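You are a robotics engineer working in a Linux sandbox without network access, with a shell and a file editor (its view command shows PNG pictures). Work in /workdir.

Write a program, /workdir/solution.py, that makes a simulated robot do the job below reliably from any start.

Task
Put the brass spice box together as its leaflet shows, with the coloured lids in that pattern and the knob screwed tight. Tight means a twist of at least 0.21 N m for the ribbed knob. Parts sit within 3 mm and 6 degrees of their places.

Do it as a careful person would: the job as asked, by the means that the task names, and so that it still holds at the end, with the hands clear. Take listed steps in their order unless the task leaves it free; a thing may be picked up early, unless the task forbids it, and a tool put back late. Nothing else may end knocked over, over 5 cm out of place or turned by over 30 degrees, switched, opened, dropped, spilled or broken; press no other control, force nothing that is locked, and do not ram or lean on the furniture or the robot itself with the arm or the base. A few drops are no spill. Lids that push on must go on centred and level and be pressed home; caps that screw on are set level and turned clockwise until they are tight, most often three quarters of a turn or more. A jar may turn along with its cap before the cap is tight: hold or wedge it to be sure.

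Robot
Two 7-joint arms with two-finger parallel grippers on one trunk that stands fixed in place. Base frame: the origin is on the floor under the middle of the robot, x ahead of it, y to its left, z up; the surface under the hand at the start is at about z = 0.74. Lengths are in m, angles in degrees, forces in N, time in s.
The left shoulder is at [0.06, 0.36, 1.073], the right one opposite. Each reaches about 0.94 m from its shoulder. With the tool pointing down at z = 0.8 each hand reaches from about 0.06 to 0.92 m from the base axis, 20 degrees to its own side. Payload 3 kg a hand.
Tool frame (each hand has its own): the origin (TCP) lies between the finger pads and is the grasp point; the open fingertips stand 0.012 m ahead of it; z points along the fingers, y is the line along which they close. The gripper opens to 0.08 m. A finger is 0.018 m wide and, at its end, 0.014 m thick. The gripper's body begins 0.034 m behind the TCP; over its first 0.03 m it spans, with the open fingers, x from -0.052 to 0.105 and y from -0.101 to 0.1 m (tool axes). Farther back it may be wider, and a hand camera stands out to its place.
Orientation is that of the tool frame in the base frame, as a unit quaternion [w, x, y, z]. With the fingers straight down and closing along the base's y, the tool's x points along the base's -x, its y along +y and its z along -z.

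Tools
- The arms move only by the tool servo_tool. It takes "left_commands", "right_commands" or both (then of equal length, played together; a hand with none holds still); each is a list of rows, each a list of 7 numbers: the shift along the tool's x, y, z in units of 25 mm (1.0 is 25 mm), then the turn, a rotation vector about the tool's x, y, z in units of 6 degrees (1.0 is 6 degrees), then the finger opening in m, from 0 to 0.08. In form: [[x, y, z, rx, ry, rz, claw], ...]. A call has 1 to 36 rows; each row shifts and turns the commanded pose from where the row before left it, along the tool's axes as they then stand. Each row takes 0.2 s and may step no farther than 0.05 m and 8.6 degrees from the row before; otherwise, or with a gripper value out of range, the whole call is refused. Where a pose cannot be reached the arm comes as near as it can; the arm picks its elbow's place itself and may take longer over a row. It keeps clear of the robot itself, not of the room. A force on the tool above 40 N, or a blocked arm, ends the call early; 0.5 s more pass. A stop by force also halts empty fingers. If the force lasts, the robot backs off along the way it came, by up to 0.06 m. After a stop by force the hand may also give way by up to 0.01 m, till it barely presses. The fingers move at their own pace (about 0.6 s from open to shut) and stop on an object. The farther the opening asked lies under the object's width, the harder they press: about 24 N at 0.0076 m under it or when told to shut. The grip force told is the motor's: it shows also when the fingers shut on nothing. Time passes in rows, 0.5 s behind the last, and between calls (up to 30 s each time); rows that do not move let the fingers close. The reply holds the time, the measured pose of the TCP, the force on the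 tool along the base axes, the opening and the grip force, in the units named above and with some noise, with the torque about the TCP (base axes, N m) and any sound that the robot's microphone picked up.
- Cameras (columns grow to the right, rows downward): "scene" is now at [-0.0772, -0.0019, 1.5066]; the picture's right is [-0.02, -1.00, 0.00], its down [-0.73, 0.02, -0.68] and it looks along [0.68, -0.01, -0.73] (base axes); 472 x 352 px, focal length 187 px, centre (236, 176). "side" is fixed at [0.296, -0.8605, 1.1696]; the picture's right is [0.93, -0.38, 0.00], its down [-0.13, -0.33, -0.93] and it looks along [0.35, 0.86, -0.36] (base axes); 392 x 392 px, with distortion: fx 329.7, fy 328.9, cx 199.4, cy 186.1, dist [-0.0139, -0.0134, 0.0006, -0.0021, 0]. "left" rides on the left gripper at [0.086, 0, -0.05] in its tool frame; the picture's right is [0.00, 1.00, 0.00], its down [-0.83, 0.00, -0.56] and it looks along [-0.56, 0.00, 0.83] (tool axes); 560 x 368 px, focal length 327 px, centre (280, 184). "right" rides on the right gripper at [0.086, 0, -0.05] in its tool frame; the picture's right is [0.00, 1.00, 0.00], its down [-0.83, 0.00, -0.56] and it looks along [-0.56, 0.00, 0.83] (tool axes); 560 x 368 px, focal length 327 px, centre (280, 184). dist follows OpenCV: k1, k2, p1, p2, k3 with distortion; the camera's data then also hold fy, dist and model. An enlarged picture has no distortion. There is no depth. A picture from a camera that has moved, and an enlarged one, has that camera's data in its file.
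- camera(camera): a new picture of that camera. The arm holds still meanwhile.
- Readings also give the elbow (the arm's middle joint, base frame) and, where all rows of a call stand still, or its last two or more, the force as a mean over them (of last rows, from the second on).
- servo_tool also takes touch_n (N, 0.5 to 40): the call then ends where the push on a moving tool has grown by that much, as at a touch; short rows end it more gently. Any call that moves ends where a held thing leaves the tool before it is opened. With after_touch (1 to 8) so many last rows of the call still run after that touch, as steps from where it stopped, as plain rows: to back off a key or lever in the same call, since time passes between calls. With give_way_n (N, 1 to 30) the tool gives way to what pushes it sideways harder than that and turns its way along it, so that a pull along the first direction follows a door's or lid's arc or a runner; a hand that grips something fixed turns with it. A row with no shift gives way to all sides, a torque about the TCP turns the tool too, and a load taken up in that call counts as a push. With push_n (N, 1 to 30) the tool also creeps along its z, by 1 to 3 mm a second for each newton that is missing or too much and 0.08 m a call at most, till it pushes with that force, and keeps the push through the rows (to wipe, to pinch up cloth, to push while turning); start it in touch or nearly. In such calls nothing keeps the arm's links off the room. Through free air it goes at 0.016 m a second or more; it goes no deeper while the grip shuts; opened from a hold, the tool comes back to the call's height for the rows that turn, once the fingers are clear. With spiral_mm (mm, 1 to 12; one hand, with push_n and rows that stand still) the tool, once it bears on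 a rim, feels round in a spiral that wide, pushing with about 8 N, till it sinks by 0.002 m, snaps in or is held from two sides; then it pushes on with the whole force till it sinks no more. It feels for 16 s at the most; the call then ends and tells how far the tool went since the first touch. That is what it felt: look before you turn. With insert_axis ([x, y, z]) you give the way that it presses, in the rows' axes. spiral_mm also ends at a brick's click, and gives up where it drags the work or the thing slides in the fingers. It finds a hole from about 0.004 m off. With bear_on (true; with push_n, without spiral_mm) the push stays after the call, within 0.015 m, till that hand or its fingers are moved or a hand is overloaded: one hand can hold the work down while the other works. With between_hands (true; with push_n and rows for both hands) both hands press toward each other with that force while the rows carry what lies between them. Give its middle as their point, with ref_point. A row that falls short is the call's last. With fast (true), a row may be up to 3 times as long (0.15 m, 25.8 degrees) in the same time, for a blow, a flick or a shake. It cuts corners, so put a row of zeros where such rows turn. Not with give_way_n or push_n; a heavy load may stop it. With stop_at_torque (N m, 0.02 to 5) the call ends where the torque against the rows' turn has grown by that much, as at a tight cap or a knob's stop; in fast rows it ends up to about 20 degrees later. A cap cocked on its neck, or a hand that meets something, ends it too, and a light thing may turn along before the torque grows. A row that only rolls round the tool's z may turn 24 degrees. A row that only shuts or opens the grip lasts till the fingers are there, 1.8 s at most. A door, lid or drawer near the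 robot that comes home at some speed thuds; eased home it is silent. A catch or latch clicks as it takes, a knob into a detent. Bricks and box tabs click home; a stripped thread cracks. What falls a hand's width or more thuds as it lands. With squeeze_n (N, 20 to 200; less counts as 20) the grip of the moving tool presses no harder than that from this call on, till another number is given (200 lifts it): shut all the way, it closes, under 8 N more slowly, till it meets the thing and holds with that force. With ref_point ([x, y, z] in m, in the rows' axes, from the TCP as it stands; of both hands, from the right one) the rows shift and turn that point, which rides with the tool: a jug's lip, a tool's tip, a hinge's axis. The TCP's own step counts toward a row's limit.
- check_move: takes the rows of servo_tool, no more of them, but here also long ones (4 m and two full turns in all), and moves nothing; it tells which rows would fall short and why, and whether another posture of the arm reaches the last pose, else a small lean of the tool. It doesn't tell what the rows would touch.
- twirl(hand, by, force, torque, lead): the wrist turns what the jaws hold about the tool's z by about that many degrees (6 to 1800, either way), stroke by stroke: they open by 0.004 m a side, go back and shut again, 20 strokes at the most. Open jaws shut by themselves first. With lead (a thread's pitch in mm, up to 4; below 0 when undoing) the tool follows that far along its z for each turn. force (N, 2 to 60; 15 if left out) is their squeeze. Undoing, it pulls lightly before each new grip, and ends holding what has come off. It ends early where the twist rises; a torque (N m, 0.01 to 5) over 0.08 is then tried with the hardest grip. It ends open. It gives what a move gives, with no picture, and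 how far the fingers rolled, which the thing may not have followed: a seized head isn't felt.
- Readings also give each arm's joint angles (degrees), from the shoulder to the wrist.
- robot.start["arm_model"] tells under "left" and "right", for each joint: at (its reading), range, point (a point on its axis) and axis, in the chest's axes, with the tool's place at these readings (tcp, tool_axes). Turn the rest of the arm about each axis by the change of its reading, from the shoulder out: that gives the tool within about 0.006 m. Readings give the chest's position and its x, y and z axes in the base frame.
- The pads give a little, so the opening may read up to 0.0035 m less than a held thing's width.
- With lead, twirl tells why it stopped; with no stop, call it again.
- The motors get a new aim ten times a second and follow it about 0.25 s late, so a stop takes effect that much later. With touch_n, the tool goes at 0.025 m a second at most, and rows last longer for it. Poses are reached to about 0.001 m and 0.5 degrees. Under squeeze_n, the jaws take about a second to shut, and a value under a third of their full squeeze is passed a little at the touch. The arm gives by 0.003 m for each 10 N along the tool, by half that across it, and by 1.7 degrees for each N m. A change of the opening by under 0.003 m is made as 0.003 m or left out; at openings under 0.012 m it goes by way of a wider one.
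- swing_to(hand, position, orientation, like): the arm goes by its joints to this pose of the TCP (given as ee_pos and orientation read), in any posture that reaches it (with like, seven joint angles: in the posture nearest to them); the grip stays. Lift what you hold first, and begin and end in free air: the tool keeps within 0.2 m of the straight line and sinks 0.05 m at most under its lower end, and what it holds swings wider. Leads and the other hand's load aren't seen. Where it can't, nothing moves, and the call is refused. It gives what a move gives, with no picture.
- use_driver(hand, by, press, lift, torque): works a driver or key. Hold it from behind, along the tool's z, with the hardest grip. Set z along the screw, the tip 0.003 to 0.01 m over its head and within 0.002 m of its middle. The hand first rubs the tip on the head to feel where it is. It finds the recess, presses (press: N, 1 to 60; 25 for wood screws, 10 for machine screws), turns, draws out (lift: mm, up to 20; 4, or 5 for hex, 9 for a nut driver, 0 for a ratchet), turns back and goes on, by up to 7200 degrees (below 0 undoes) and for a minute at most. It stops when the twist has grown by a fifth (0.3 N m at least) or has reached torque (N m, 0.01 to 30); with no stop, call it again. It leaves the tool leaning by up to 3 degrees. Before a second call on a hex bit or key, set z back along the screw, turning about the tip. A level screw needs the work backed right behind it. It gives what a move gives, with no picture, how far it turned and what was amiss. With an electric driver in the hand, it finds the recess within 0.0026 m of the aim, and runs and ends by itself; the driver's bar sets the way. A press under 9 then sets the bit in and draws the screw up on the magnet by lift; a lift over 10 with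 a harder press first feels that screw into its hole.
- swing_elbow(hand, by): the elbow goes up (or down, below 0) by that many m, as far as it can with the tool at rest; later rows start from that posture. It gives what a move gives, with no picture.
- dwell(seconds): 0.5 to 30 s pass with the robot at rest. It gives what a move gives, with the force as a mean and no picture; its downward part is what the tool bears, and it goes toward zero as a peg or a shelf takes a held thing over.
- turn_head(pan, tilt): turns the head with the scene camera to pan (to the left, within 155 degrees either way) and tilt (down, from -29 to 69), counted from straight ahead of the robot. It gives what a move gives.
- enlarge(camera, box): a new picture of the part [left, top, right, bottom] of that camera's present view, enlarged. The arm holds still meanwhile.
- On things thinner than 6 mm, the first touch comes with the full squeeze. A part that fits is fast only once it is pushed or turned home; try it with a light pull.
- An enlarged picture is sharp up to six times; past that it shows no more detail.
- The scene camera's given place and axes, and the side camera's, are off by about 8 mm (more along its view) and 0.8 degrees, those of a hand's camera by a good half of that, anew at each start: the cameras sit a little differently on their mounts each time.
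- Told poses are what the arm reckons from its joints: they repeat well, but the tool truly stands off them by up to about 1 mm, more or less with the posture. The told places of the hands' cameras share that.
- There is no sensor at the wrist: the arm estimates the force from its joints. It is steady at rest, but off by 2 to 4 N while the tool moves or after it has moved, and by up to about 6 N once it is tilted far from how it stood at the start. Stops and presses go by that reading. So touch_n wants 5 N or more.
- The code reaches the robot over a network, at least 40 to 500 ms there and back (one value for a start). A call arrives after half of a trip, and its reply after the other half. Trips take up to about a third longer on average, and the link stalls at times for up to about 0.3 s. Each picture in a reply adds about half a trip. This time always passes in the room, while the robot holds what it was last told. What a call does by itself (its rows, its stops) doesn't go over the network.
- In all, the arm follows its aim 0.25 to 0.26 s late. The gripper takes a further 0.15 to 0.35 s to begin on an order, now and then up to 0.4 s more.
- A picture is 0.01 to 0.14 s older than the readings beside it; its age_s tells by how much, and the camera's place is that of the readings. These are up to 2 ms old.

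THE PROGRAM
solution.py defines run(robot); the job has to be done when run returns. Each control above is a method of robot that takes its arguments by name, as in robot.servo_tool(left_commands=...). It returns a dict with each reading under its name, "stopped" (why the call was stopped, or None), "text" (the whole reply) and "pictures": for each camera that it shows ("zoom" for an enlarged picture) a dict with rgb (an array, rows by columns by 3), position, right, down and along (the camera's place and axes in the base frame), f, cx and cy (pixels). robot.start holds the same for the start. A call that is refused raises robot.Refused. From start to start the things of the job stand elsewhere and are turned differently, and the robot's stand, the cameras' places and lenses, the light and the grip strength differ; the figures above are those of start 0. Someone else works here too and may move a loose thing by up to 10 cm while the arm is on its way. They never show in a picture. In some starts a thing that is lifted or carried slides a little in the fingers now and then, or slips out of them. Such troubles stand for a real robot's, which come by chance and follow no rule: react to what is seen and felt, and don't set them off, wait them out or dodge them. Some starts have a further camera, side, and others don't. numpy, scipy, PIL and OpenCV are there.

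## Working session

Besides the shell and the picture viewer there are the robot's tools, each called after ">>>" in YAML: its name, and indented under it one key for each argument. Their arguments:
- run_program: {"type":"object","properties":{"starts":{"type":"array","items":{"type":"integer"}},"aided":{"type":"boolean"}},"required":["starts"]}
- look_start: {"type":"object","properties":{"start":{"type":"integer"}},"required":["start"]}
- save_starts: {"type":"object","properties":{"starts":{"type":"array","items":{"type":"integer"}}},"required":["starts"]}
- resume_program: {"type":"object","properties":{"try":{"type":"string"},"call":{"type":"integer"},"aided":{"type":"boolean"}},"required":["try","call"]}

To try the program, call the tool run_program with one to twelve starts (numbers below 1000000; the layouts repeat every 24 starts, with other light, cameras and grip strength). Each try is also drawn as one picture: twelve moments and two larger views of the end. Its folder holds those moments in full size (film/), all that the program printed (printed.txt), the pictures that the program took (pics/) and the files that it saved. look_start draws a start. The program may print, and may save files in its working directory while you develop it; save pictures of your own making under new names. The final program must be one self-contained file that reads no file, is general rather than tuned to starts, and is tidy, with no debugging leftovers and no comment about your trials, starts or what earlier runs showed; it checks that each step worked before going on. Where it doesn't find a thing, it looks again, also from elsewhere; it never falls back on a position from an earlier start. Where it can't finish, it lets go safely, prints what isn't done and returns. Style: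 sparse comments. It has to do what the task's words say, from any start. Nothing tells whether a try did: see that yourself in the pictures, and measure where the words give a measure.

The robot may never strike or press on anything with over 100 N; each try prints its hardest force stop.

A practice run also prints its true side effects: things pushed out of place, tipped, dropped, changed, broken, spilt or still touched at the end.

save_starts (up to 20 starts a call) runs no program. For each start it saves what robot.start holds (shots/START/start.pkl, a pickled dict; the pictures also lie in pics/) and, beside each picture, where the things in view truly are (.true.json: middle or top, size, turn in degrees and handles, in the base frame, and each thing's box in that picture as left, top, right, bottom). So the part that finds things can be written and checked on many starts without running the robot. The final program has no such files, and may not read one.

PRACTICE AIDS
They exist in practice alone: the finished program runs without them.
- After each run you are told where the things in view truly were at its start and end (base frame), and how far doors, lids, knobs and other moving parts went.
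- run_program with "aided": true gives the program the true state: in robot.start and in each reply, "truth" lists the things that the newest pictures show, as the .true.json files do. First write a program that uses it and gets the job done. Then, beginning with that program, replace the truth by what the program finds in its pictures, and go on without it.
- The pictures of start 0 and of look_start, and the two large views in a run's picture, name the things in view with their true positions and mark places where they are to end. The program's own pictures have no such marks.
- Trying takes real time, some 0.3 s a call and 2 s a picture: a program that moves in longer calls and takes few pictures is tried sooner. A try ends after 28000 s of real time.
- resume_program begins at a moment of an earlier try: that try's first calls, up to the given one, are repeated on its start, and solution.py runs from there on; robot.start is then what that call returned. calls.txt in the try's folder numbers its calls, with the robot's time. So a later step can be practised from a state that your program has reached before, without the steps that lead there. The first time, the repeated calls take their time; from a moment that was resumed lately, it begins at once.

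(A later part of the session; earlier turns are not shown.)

View /workdir/view/m0.png

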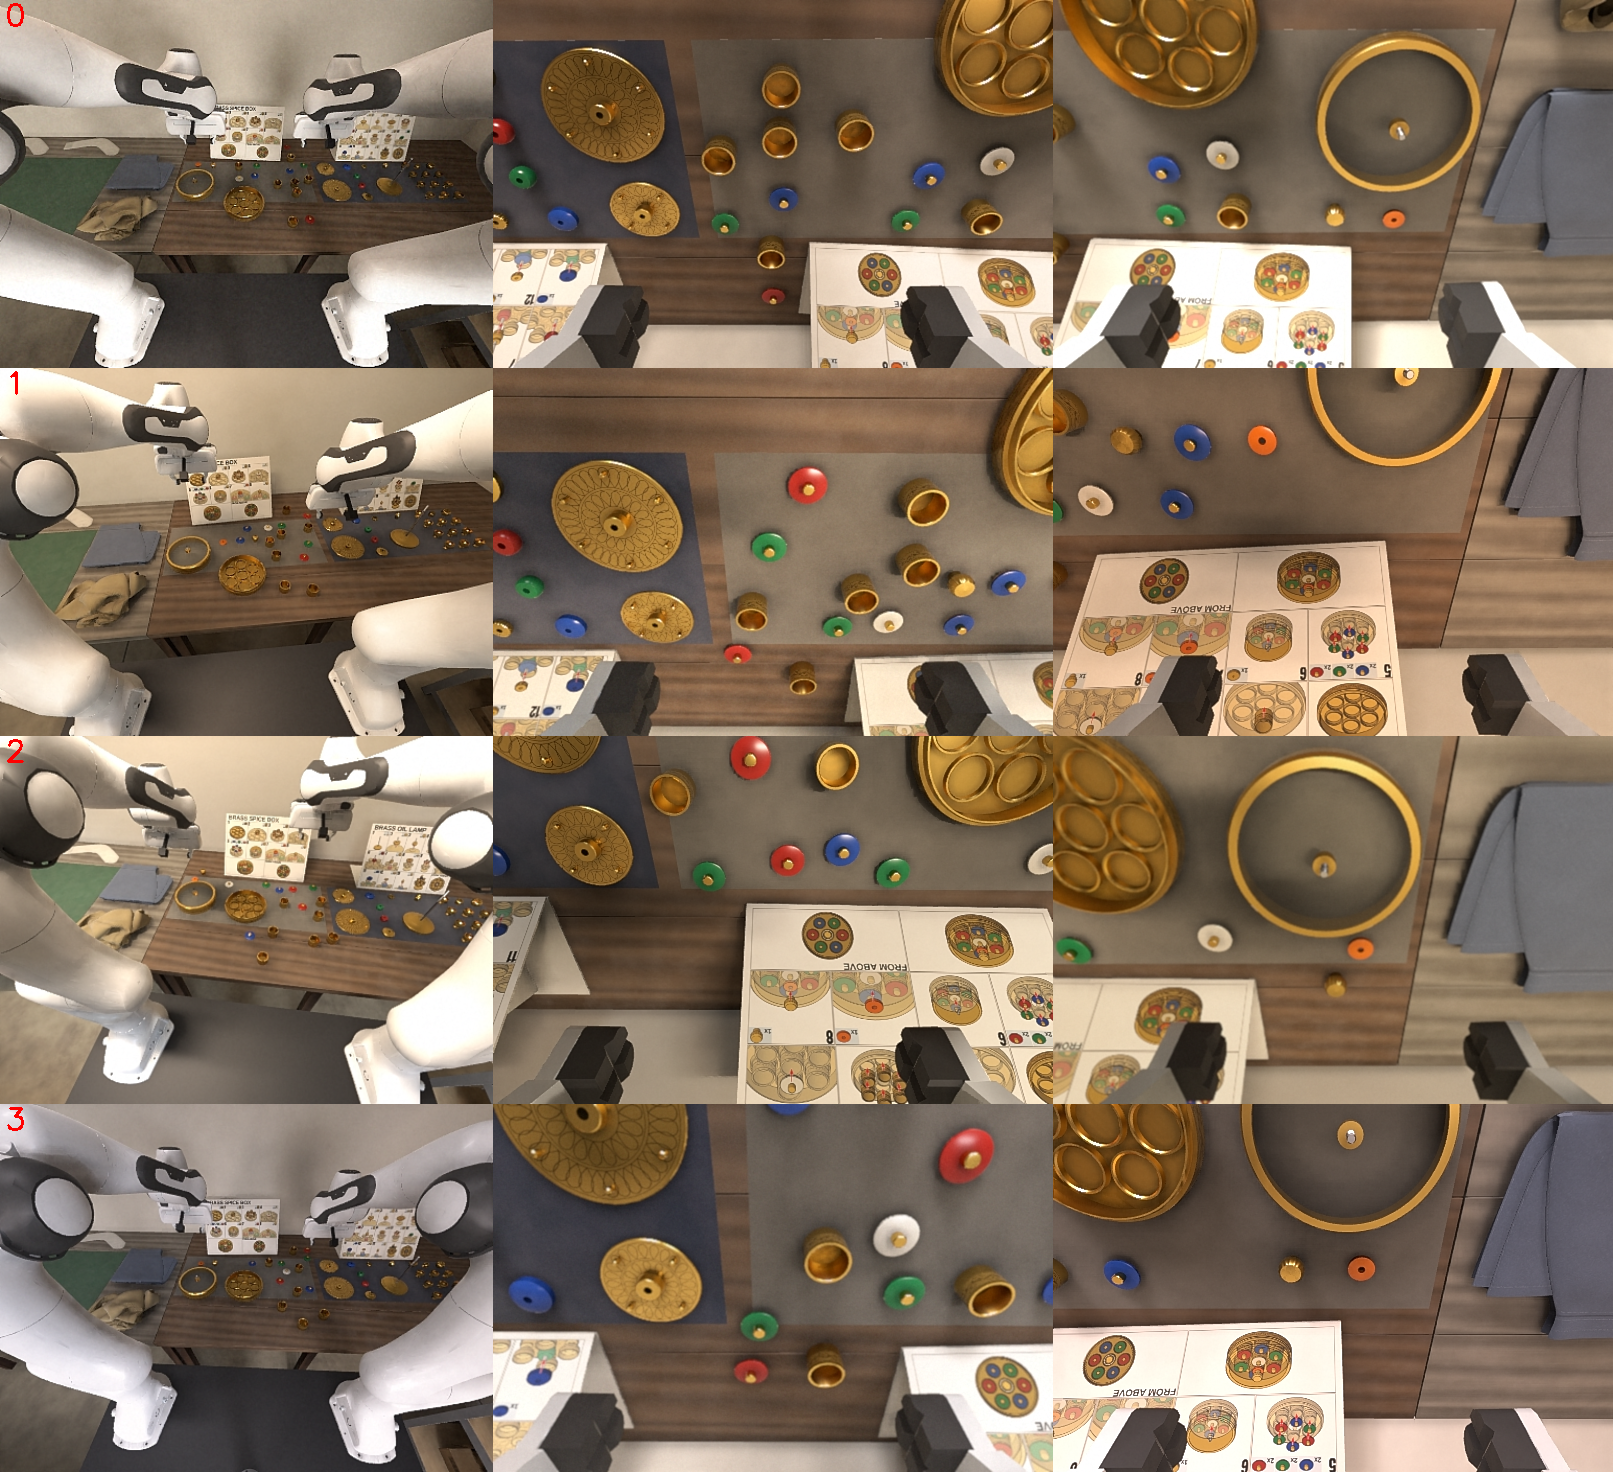

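View /workdir/view/m1.png

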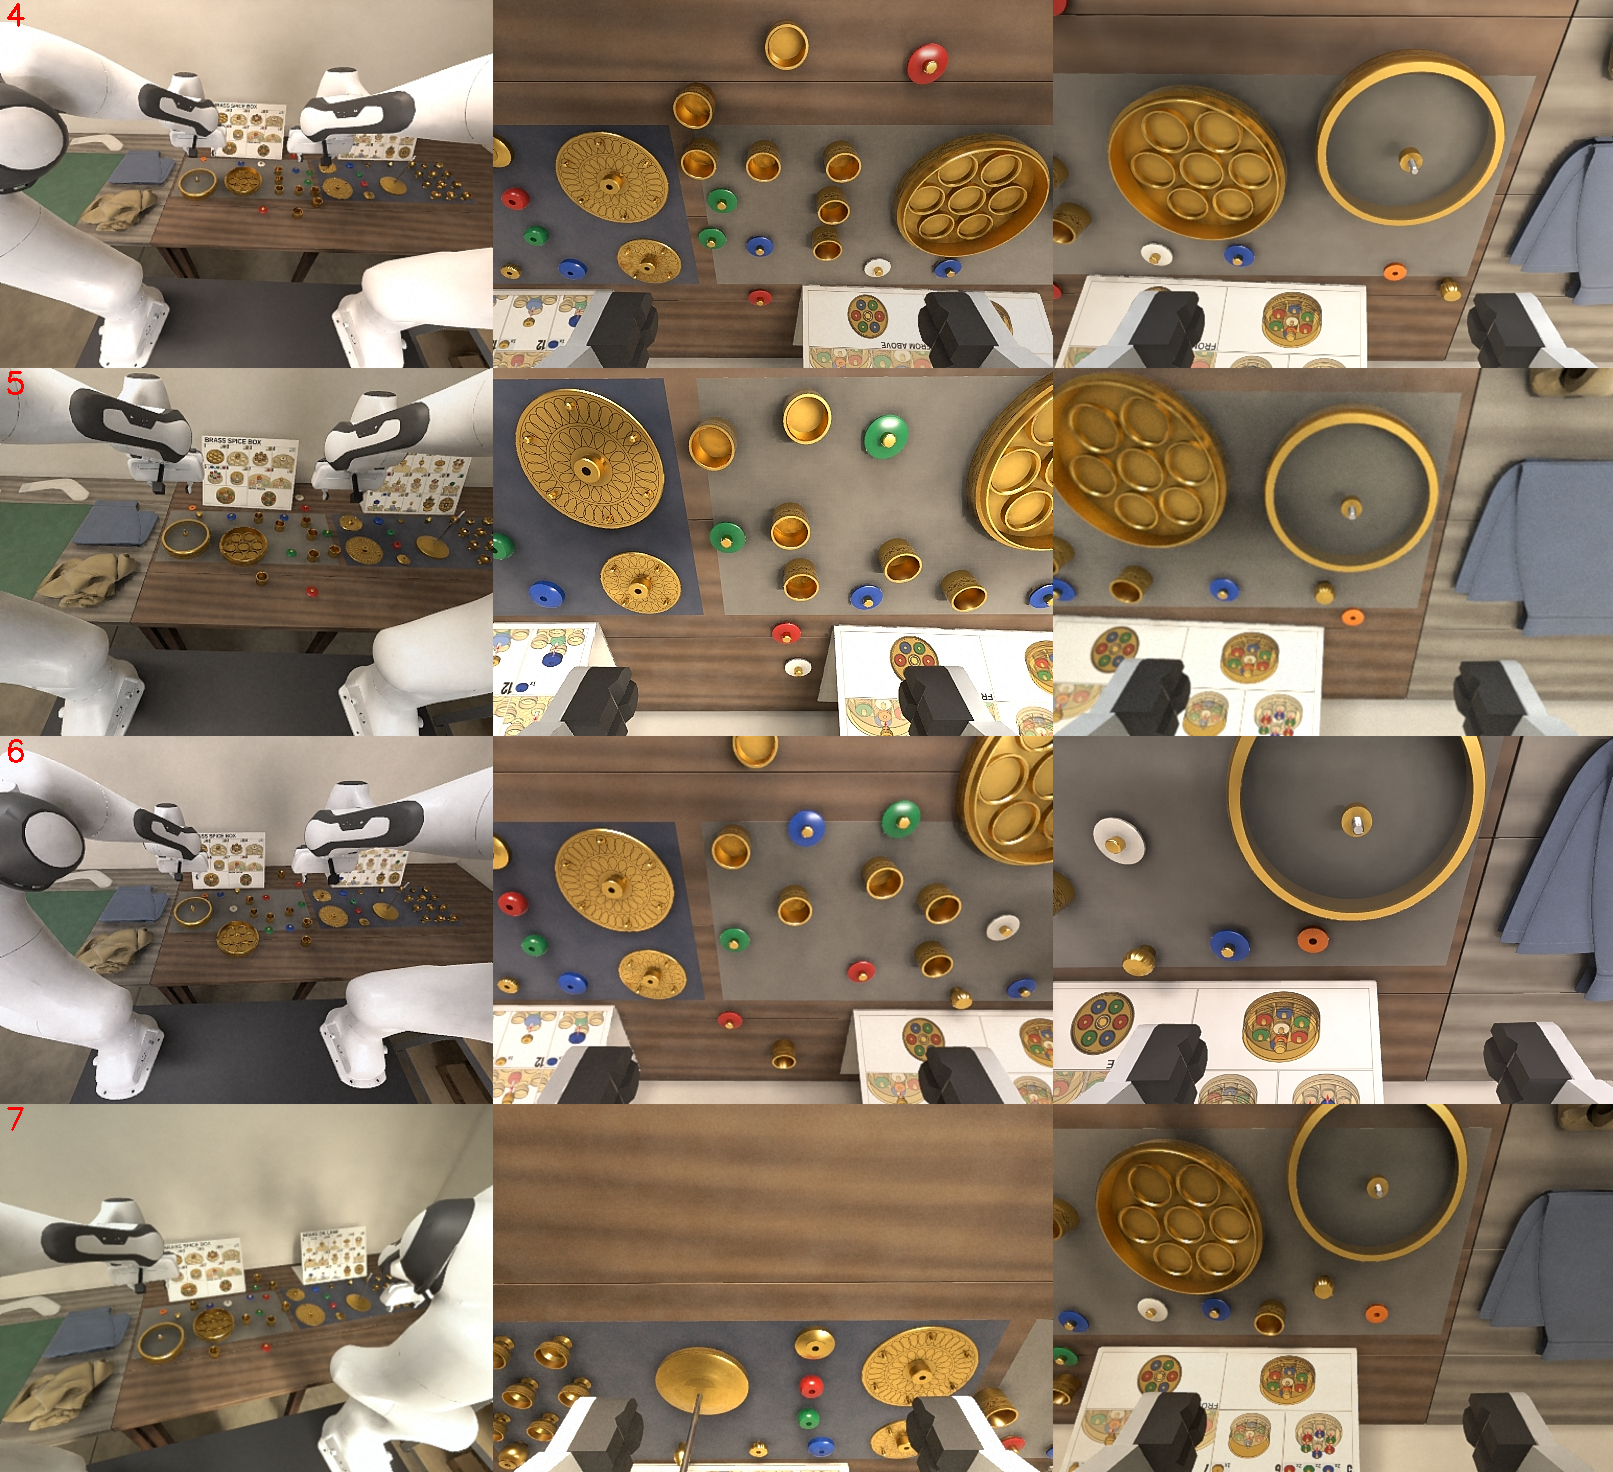

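View /workdir/view/m3.png

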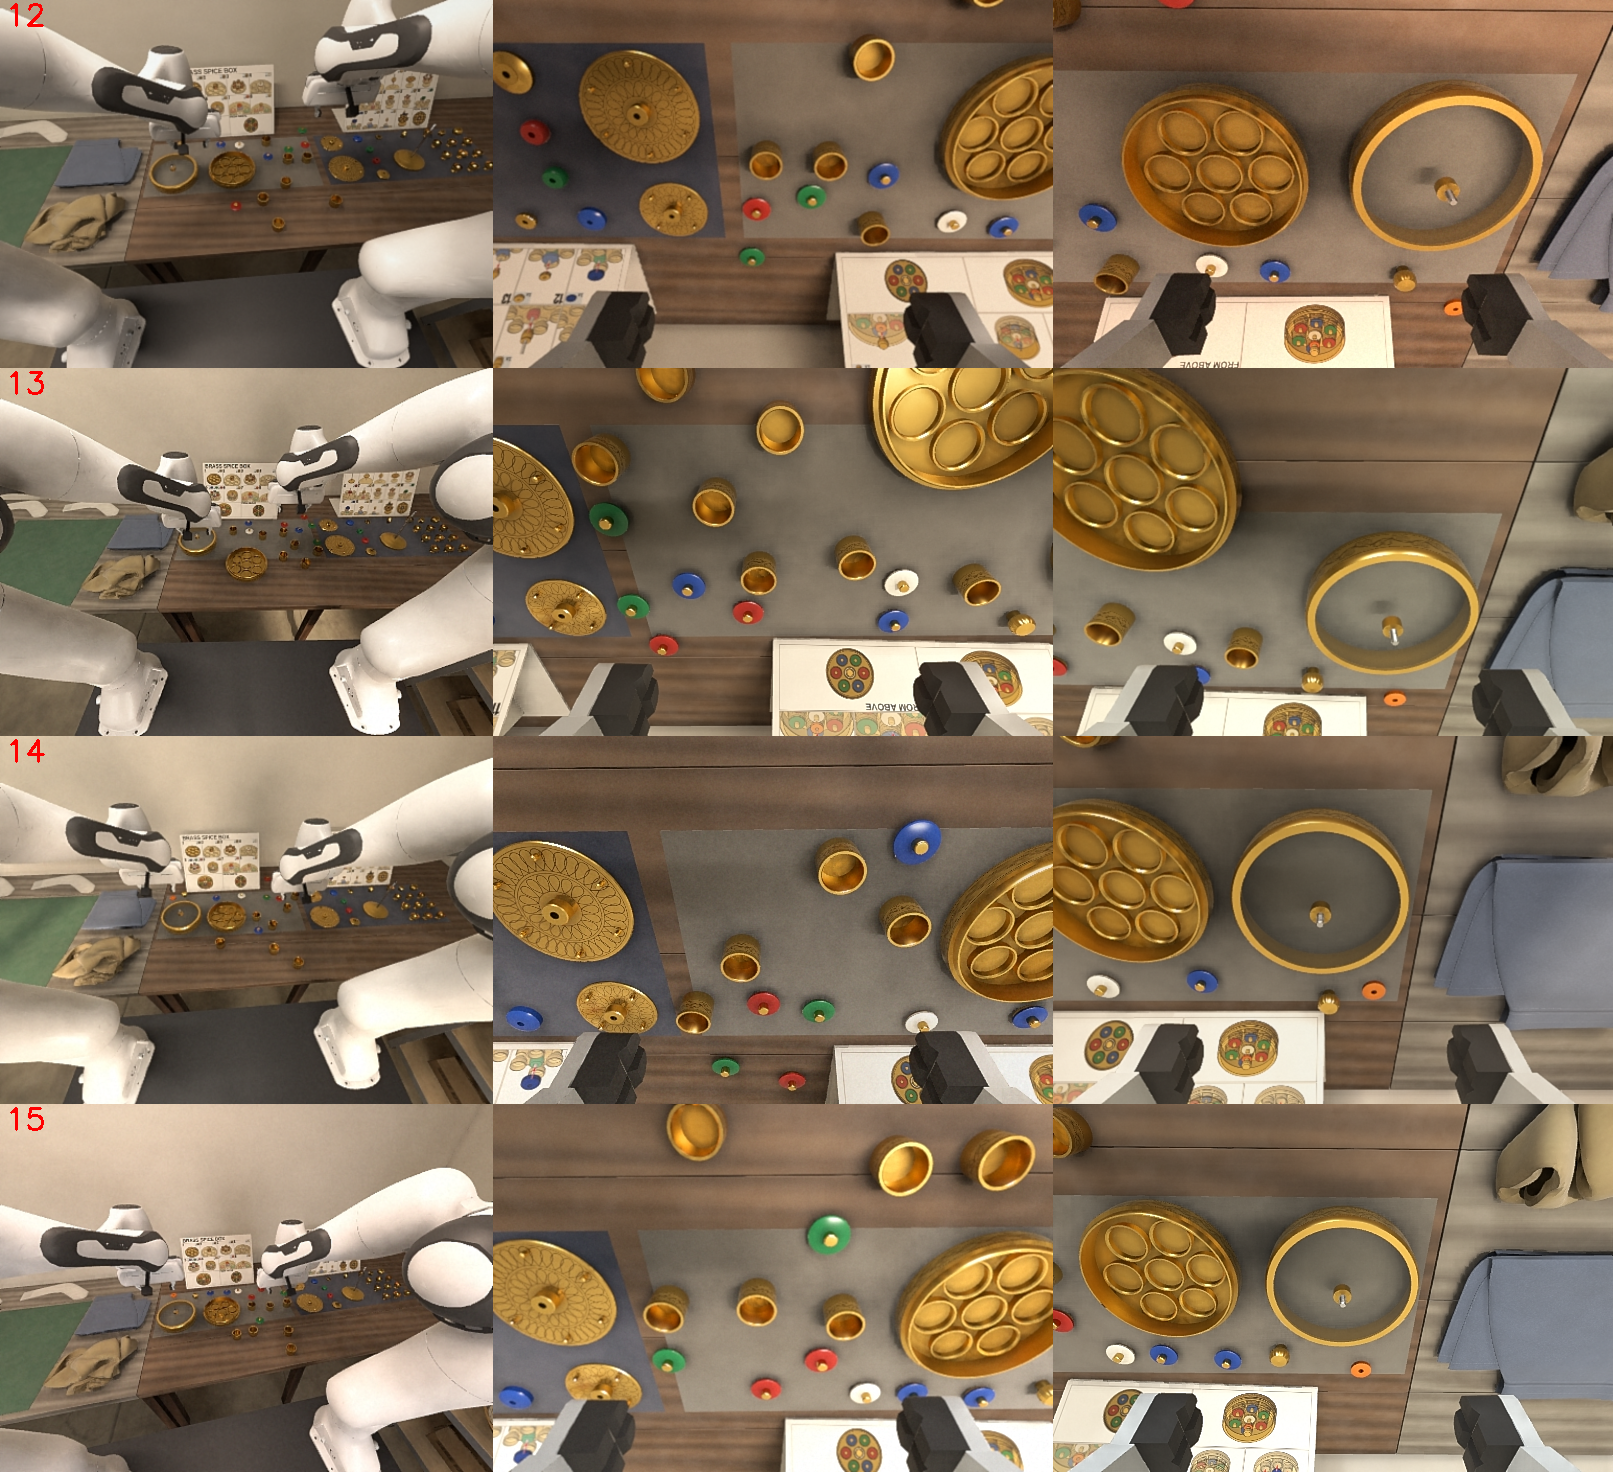

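```bash
cd /workdir; cat > dev/base.py <<'E'
import numpy as np, cv2, pickle
from scipy.spatial.transform import Rotation as Rot

def quat(R):
    x,y,z,w=Rot.from_matrix(R).as_quat(); return [w,x,y,z]
def mat(q): return Rot.from_quat([q[1],q[2],q[3],q[0]]).as_matrix()
def down(yaw=0,pitch=0):
    return (Rot.from_euler('z',yaw,degrees=True)*Rot.from_euler('y',-pitch,degrees=True)).as_matrix()@np.diag([-1.,1,-1])
class Bot:
    def __init__(s,robot):
        s.r=robot; s.last=robot.start; s.claw={h:min(0.08,robot.start[h+'_opening']) for h in('left','right')}; s.n=0; s.shots=[]
    def pose(s,h): return np.array(s.last[h+'_ee_pos']),mat(s.last[h+'_orientation'])
    def rows(s,p,R,p1,R1,claw,step=0.04,turn=8):
        rv=Rot.from_matrix(R.T@R1).as_rotvec()
        n=max(1,int(np.ceil(max(np.linalg.norm(p1-p)/step,np.degrees(np.linalg.norm(rv))/turn))))
        out=[]
        for i in range(n):
            Ri=R@Rot.from_rotvec(rv*i/n).as_matrix()
            out.append([*(Ri.T@(p1-p)/n/0.025),*(np.degrees(rv)/n/6),claw])
        return out
    def move(s,h,p1,R1=None,claw=None,step=0.04,turn=8,hold=0,**kw):
        p,R=s.pose(h)
        if R1 is None: R1=R
        if claw is not None: s.claw[h]=claw
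        rows=s.rows(p,R,np.array(p1,float),R1,s.claw[h],step,turn)+[[0]*6+[s.claw[h]]]*hold
        rows=[[float(v) for v in r] for r in rows]
        while rows:
            s.last=s.r.servo_tool(**{h+'_commands':rows[:36]},**kw); rows=rows[36:]
            if s.last['stopped']: break
        q,Q=s.pose(h)
        print('move',h,np.round(p1,4),'err',np.round((q-p1)*1000,1),round(np.degrees(Rot.from_matrix(Q.T@R1).magnitude()),2),'F',s.last[h+'_wrist_force'],'op',s.last[h+'_opening'],s.last[h+'_gripper_force'],s.last['stopped'],'t',s.last['clock'],list(s.last.get('pictures',{})))
        return s.last
    def cam(s,c,name=None,box=None):
        r=s.r.camera(camera=c) if box is None else s.r.enlarge(camera=c,box=box)
        p=r['pictures']['zoom' if box is not None else c]
        if name:
            cv2.imwrite(name+'.png',p['rgb'][:,:,::-1]); pickle.dump((p,{k:v for k,v in r.items() if k!='pictures'}),open(name+'.pkl','wb'))
        return p
E
cat > dev/e1.py <<'E'
def run(robot):
    b=Bot(robot)
    print(robot.start.get('truth'))
    r=b.move('left',[0.66,0.02,1.02],down(0,28))
    print(r['text']); print(r.keys()); print(r.get('truth'))
    b.cam('left','leaf')
    p=b.cam('left','leaf_a',[100,20,460,256]); print({k:v for k,v in p.items() if k!='rgb'},p['rgb'].shape)
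    for i,(x,y) in enumerate([(100,40),(220,40),(340,40),(100,120),(220,120),(340,120),(100,200),(220,200),(340,200)]):
        p=b.cam('left',f'leaf_z{i}',[x,y,x+140,y+92])
    print({k:v for k,v in p.items() if k!='rgb'},p['rgb'].shape)
    b.move('left',[0.6,0.25,0.93],down(0,0))
    b.cam('left','cover')
    b.cam('left','cover_z',[200,0,360,105])
    b.move('left',[0.76,0.2,0.85],down(0,0))
    b.cam('left','small')
    b.move('left',[0.45,0.25,0.85],down(0,30))
    b.cam('left','cover_side')
    b.move('left',[0.45,0.25,0.95],down(0,0))
    b.move('left',[0.5,0.0,0.9],down(0,-20))
    b.cam('left','tin')
    b.move('left',[0.5,0.2,1.0],down(0,0))
    b.move('right',[0.6,-0.26,0.85],down(0,0))
    b.cam('right','cups')
    b.move('right',[0.70,-0.26,0.82],down(0,20))
    b.cam('right','lids')
    print(b.last['text'])
E
cat dev/base.py dev/e1.py > solution.py
```

```text
(no output)
```

>>> run_program:
  starts: [0]
  aided: true

```text
start 0: the program ran to its end; ended at 25 s after 27 calls; force stops 0; side effects: none; picture: runs/003_start0/film.png
truly, at the start (base frame, m): round spice tin middle [0.485, -0.001, 0.755], turned 14.0 degrees; spice cup middle [0.741, 0.031, 0.757], turned -170.0 degrees; spice cup middle [0.546, -0.264, 0.757], turned 83.0 degrees; spice cup middle [0.611, -0.266, 0.757], turned 71.0 degrees; spice cup middle [0.602, -0.175, 0.757], turned 74.0 degrees; spice cup middle [0.637, -0.343, 0.757], turned 154.0 degrees; spice cup middle [0.376, -0.217, 0.757], turned 130.0 degrees; spice cup middle [0.815, -0.278, 0.757], turned 46.0 degrees; white cup lid middle [0.653, 0.027, 0.75], turned 79.0 degrees; red cup lid middle [0.396, -0.301, 0.75], turned -120.0 degrees; green cup lid middle [0.759, -0.072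, 0.75], turned 61.0 degrees; blue cup lid middle [0.717, -0.259, 0.75], turned 178.0 degrees; red cup lid middle [0.942, -0.275, 0.75], turned -29.0 degrees; green cup lid middle [0.765, -0.349, 0.75], turned -14.0 degrees; blue cup lid middle [0.676, -0.058, 0.75], turned -164.0 degrees; glazed cover middle [0.598, 0.251, 0.773], turned -89.0 degrees
truly, at the end (base frame, m): round spice tin middle [0.485, -0.001, 0.755], turned 14.0 degrees; spice cup middle [0.741, 0.031, 0.757], turned -170.0 degrees; spice cup middle [0.546, -0.264, 0.757], turned 83.0 degrees; spice cup middle [0.611, -0.266, 0.757], turned 71.0 degrees; spice cup middle [0.602, -0.175, 0.757], turned 74.0 degrees; spice cup middle [0.637, -0.343, 0.757], turned 154.0 degrees; spice cup middle [0.376, -0.217, 0.757], turned 130.0 degrees; spice cup middle [0.815, -0.278, 0.757], turned 46.0 degrees; white cup lid middle [0.653, 0.027, 0.75], turned 79.0 degrees; red cup lid middle [0.396, -0.301, 0.75], turned -120.0 degrees; green cup lid middle [0.759, -0.072, 0.75], turned 61.0 degrees; blue cup lid middle [0.717, -0.259, 0.75], turned 178.0 degrees; red cup lid middle [0.942, -0.275, 0.75], turned -29.0 degrees; green cup lid middle [0.765, -0.349, 0.75], turned -14.0 degrees; blue cup lid middle [0.676, -0.058, 0.75], turned -164.0 degrees; glazed cover middle [0.598, 0.251, 0.773], turned -89.0 degrees
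, 'yaw': -14.0, 'tilt': 0, 'foot_top_z': [0.74, 0.76]}, {'name': 'blue cup lid', 'centre': [0.676, -0.058, 0.75], 'size': [0.042, 0.042, 0.02], 'yaw': -164.0, 'tilt': 0, 'foot_top_z': [0.74, 0.76]}, {'name': 'glazed cover', 'centre': [0.598, 0.251, 0.773], 'size': [0.195, 0.195, 0.067], 'yaw': -89.0, 'tilt': 0, 'foot_top_z': [0.74, 0.807]}]
{'position': array([0.5607, 0.0216, 1.0245]), 'right': array([ 0.0046,  1.    , -0.0047]), 'down': array([0.466 , 0.002 , 0.8848]), 'along': array([ 0.8848, -0.0063, -0.4659]), 'f': 508.6, 'cx': 280.0, 'cy': 255.6, 'age_s': 0.086} (368, 560, 3)
{'position': array([0.5607, 0.0215, 1.0244]), 'right': array([ 0.0048,  1.    , -0.0046]), 'down': array([0.466 , 0.0019, 0.8848]), 'along': array([ 0.8848, -0.0064, -0.466 ]), 'f': 1307.7, 'cx': -240.0, 'cy': -64.0, 'age_s': 0.075} (368, 560, 3)
move left [0.6  0.25 0.93] err [-0.9  0.2  1.2] 0.57 F [-0.2, -1.7, -0.8] op 0.0802 0.2 None t 7.7 []
move left [0.76 0.2  0.85] err [-0.3 -1.7 -1.1] 0.4 F [0.6, -0.8, -1.1] op 0.0802 0.1 None t 10.8 []
move left [0.45 0.25 0.85] err [ 0.  -0.5  0.1] 0.36 F [1.4, -2.1, -0.6] op 0.0802 0.1 None t 13.7 []
move left [0.45 0.25 0.95] err [ 0.1 -0.3 -0.1] 0.38 F [-1.0, -0.7, -0.4] op 0.0802 0.1 None t 16.2 []
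move left [0.5 0.  0.9] err [0.5 0.2 0.7] 0.36 F [-0.9, 0.0, -0.2] op 0.0802 0.0 None t 18.3 []
move left [0.5 0.2 1. ] err [-0.3  1.  -1.7] 0.43 F [-0.5, 0.3, -0.3] op 0.0802 0.0 None t 20.7 []
move right [ 0.6  -0.26  0.85] err [-0.8 -0.9  0.3] 0.16 F [-0.2, -1.0, 2.3] op 0.0802 0.1 None t 22.7 []
move right [ 0.7  -0.26  0.82] err [ 0.4 -0.6 -0.9] 0.32 F [-0.1, 0.7, 0.8] op 0.0802 0.0 None t 24.4 []
clock: 24.4
left_ee_pos: [0.5007, 0.2009, 0.9991]
left_orientation: [0.002, 0.001, 1.0, -0.001]
left_wrist_force: [-0.3, -0.9, -0.8]
left_wrist_torque: [0.0, 0.26, -0.12]
left_opening: 0.0802
left_gripper_force: 0.0
left_joint angles: [95.9, -29.5, -73.5, 137.6, -34.4, 56.4, 45.2]
left_elbow: [0.153, 0.4859, 1.3601]
right_ee_pos: [0.7004, -0.2606, 0.8191]
right_orientation: [0.171, -0.001, 0.985, 0.0]
right_wrist_force: [-0.1, 0.7, 0.8]
right_wrist_torque: [0.04, 0.09, -0.09]
right_opening: 0.0802
right_gripper_force: 0.0
right_joint angles: [10.6, 34.2, -2.6, 118.1, -10.3, 8.3, 18.6]
right_elbow: [0.3019, -0.318, 1.2879]
right joints allow a turn about the tool's z of: [150.0, -270.0]
chest position: [0.0002, -0.0002, 1.0731]
chest axes: [[1.0, 0.0001, -0.0001], [-0.0001, 1.0, 0.0001], [0.0001, -0.0001, 1.0]]
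head pan, tilt: [-1.2, 46.9]
```

```bash
cd /workdir; ls runs/003_start0 runs/003_start0/*/ | head -120; head -c 2500 runs/003_start0/printed.txt | tail -c 200; grep -v "^\[{" runs/003_start0/printed.txt | head -40; cat runs/003_start0/calls.txt | head -40
```

```text
runs/003_start0:
calls.txt
cover.pkl
cover.png
cover_side.pkl
cover_side.png
cover_z.pkl
cover_z.png
cups.pkl
cups.png
film
film.png
leaf.pkl
leaf.png
leaf_a.pkl
leaf_a.png
leaf_z0.pkl
leaf_z0.png
leaf_z1.pkl
leaf_z1.png
leaf_z2.pkl
leaf_z2.png
leaf_z3.pkl
leaf_z3.png
leaf_z4.pkl
leaf_z4.png
leaf_z5.pkl
leaf_z5.png
leaf_z6.pkl
leaf_z6.png
leaf_z7.pkl
leaf_z7.png
leaf_z8.pkl
leaf_z8.png
lids.pkl
lids.png
pics
printed.txt
small.pkl
small.png
solution.py
tin.pkl
tin.png

runs/003_start0/film/:
00_0s.png
01_0s.png
02_5s.png
03_5s.png
04_11s.png
05_11s.png
06_16s.png
07_16s.png
08_23s.png
09_23s.png
10_25s.png
11_25s.png

runs/003_start0/pics/:
000_left.json
000_left.png
000_right.json
000_right.png
000_scene.json
000_scene.png
000_side.json
000_side.png
002_left.json
002_left.png
003_zoom.json
003_zoom.png
004_zoom.json
004_zoom.png
005_zoom.json
005_zoom.png
006_zoom.json
006_zoom.png
007_zoom.json
007_zoom.png
008_zoom.json
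008_zoom.png
009_zoom.json
009_zoom.png
010_zoom.json
010_zoom.png
011_zoom.json
011_zoom.png
013_zoom.json
013_zoom.png
015_left.json
015_left.png
016_zoom.json
016_zoom.png
019_left.json
019_left.png
021_left.json
021_left.png
025_left.json
025_left.png
029_right.json
029_right.png
031_right.json
031_right.png
2] err [0.5 0.4 0. ] 0.35 F [0.2, -1.3, -2.2] op 0.0802 0.1 None t 2.6 []
clock: 2.6
left_ee_pos: [0.6605, 0.0204, 1.02]
left_orientation: [0.241, 0.002, 0.971, -0.002]
left_wrist_force: [0.2, -1.3, -move left [0.66 0.02 1.02] err [0.5 0.4 0. ] 0.35 F [0.2, -1.3, -2.2] op 0.0802 0.1 None t 2.6 []
clock: 2.6
left_ee_pos: [0.6605, 0.0204, 1.02]
left_orientation: [0.241, 0.002, 0.971, -0.002]
left_wrist_force: [0.2, -1.3, -2.2]
left_wrist_torque: [0.13, 0.22, 0.11]
left_opening: 0.0802
left_gripper_force: 0.1
left_joint angles: [25.3, 18.1, 5.6, 109.8, -30.4, 30.9, 53.4]
left_elbow: [0.2158, 0.277, 1.3479]
right_ee_pos: [0.5138, -0.2711, 1.0782]
right_orientation: [0.001, 0.001, 1.0, 0.002]
right_wrist_force: [-0.7, 0.6, 2.1]
right_wrist_torque: [0.04, -0.08, -0.04]
right_opening: 0.0802
right_gripper_force: 0.0
right_joint angles: [5.4, -15.0, 5.4, 134.0, 1.8, 60.9, 9.8]
right_elbow: [0.057, -0.353, 1.3989]
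left joints allow a turn about the tool's z of: [280.0, -70.0]
chest position: [0.0001, -0.0001, 1.0731]
chest axes: [[1.0, 0.0, 0.0], [0.0, 1.0, 0.0], [0.0, 0.0, 1.0]]
head pan, tilt: [-1.2, 46.9]
dict_keys(['stopped', 'text', 'clock', 'left_ee_pos', 'left_orientation', 'left_wrist_force', 'left_wrist_torque', 'left_opening', 'left_gripper_force', 'left_joint angles', 'left_elbow', 'right_ee_pos', 'right_orientation', 'right_wrist_force', 'right_wrist_torque', 'right_opening', 'right_gripper_force', 'right_joint angles', 'right_elbow', "left joints allow a turn about the tool's z of", 'chest position', 'chest axes', 'head pan, tilt', 'truth', 'pictures'])
{'position': array([0.5607, 0.0216, 1.0245]), 'right': array([ 0.0046,  1.    , -0.0047]), 'down': array([0.466 , 0.002 , 0.8848]), 'along': array([ 0.8848, -0.0063, -0.4659]), 'f': 508.6, 'cx': 280.0, 'cy': 255.6, 'age_s': 0.086} (368, 560, 3)
{'position': array([0.5607, 0.0215, 1.0244]), 'right': array([ 0.0048,  1.    , -0.0046]), 'down': array([0.466 , 0.0019, 0.8848]), 'along': array([ 0.8848, -0.0064, -0.466 ]), 'f': 1307.7, 'cx': -240.0, 'cy': -64.0, 'age_s': 0.075} (368, 560, 3)
move left [0.6  0.25 0.93] err [-0.9  0.2  1.2] 0.57 F [-0.2, -1.7, -0.8] op 0.0802 0.2 None t 7.7 []
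move left [0.76 0.2  0.85] err [-0.3 -1.7 -1.1] 0.4 F [0.6, -0.8, -1.1] op 0.0802 0.1 None t 10.8 []
move left [0.45 0.25 0.85] err [ 0.  -0.5  0.1] 0.36 F [1.4, -2.1, -0.6] op 0.0802 0.1 None t 13.7 []
move left [0.45 0.25 0.95] err [ 0.1 -0.3 -0.1] 0.38 F [-1.0, -0.7, -0.4] op 0.0802 0.1 None t 16.2 []
move left [0.5 0.  0.9] err [0.5 0.2 0.7] 0.36 F [-0.9, 0.0, -0.2] op 0.0802 0.0 None t 18.3 []
move left [0.5 0.2 1. ] err [-0.3  1.  -1.7] 0.43 F [-0.5, 0.3, -0.3] op 0.0802 0.0 None t 20.7 []
move right [ 0.6  -0.26  0.85] err [-0.8 -0.9  0.3] 0.16 F [-0.2, -1.0, 2.3] op 0.0802 0.1 None t 22.7 []
move right [ 0.7  -0.26  0.82] err [ 0.4 -0.6 -0.9] 0.32 F [-0.1, 0.7, 0.8] op 0.0802 0.0 None t 24.4 []
clock: 24.4
left_ee_pos: [0.5007, 0.2009, 0.9991]
left_orientation: [0.002, 0.001, 1.0, -0.001]
left_wrist_force: [-0.3, -0.9, -0.8]
left_wrist_torque: [0.0, 0.26, -0.12]
left_opening: 0.0802
left_gripper_force: 0.0
1 2.6 s servo_tool
2 2.8 s camera
3 3.0 s enlarge
4 3.3 s enlarge
5 3.6 s enlarge
6 3.8 s enlarge
7 4.1 s enlarge
8 4.3 s enlarge
9 4.6 s enlarge
10 4.9 s enlarge
11 5.1 s enlarge
12 5.4 s enlarge
13 7.7 s servo_tool
14 7.8 s camera
15 8.1 s enlarge
16 10.8 s servo_tool
17 11.0 s camera
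18 13.7 s servo_tool
19 13.9 s camera
20 16.2 s servo_tool
21 18.3 s servo_tool
22 18.5 s camera
23 20.7 s servo_tool
24 22.7 s servo_tool
25 22.9 s camera
26 24.4 s servo_tool
27 24.6 s camera
```

View /workdir/runs/003_start0/film.png

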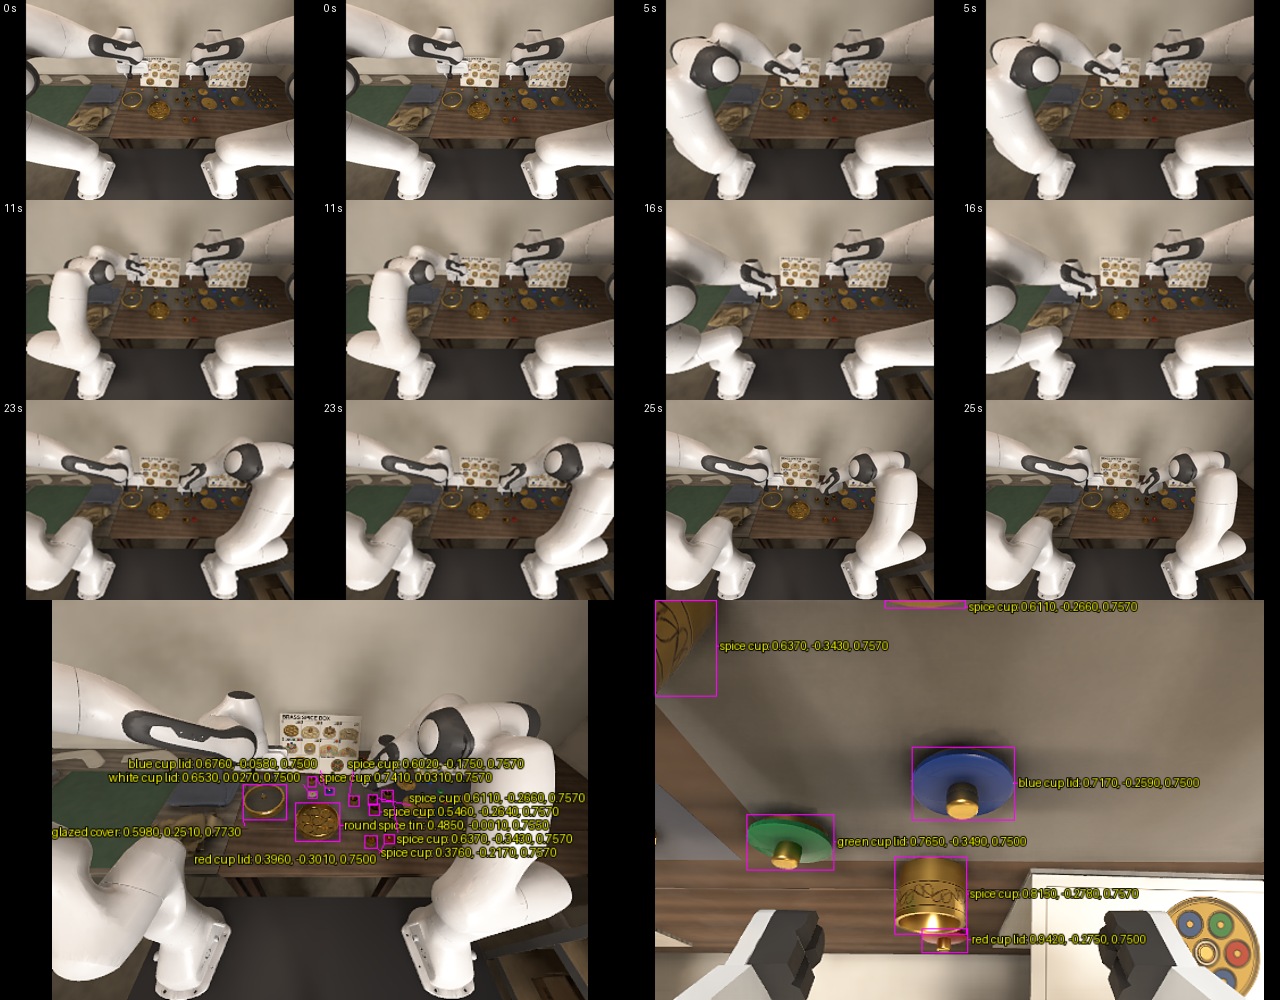

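```bash
cd /workdir; python3 -c "
import cv2,numpy as np
d='runs/003_start0/'
a=cv2.imread(d+'leaf.png')[::-1,::-1]; b=cv2.imread(d+'leaf_a.png')[::-1,::-1]
cv2.imwrite('view/a.png',np.hstack([a,b]))
z=[cv2.imread(d+f'leaf_z{i}.png') for i in range(9)]
M=np.vstack([np.hstack([z[r*3+c][:320 if r<2 else 368,:480 if c<2 else 560] for c in range(3)]) for r in range(3)])
cv2.imwrite('view/b.png',M[::-1,::-1])
z=[cv2.imread(d+n+'.png') for n in ['cover','cover_z','small','cover_side','tin','cups']]
cv2.imwrite('view/c.png',np.vstack([np.hstack(z[:3]),np.hstack(z[3:])]))
"
```

```text
(no output)
```

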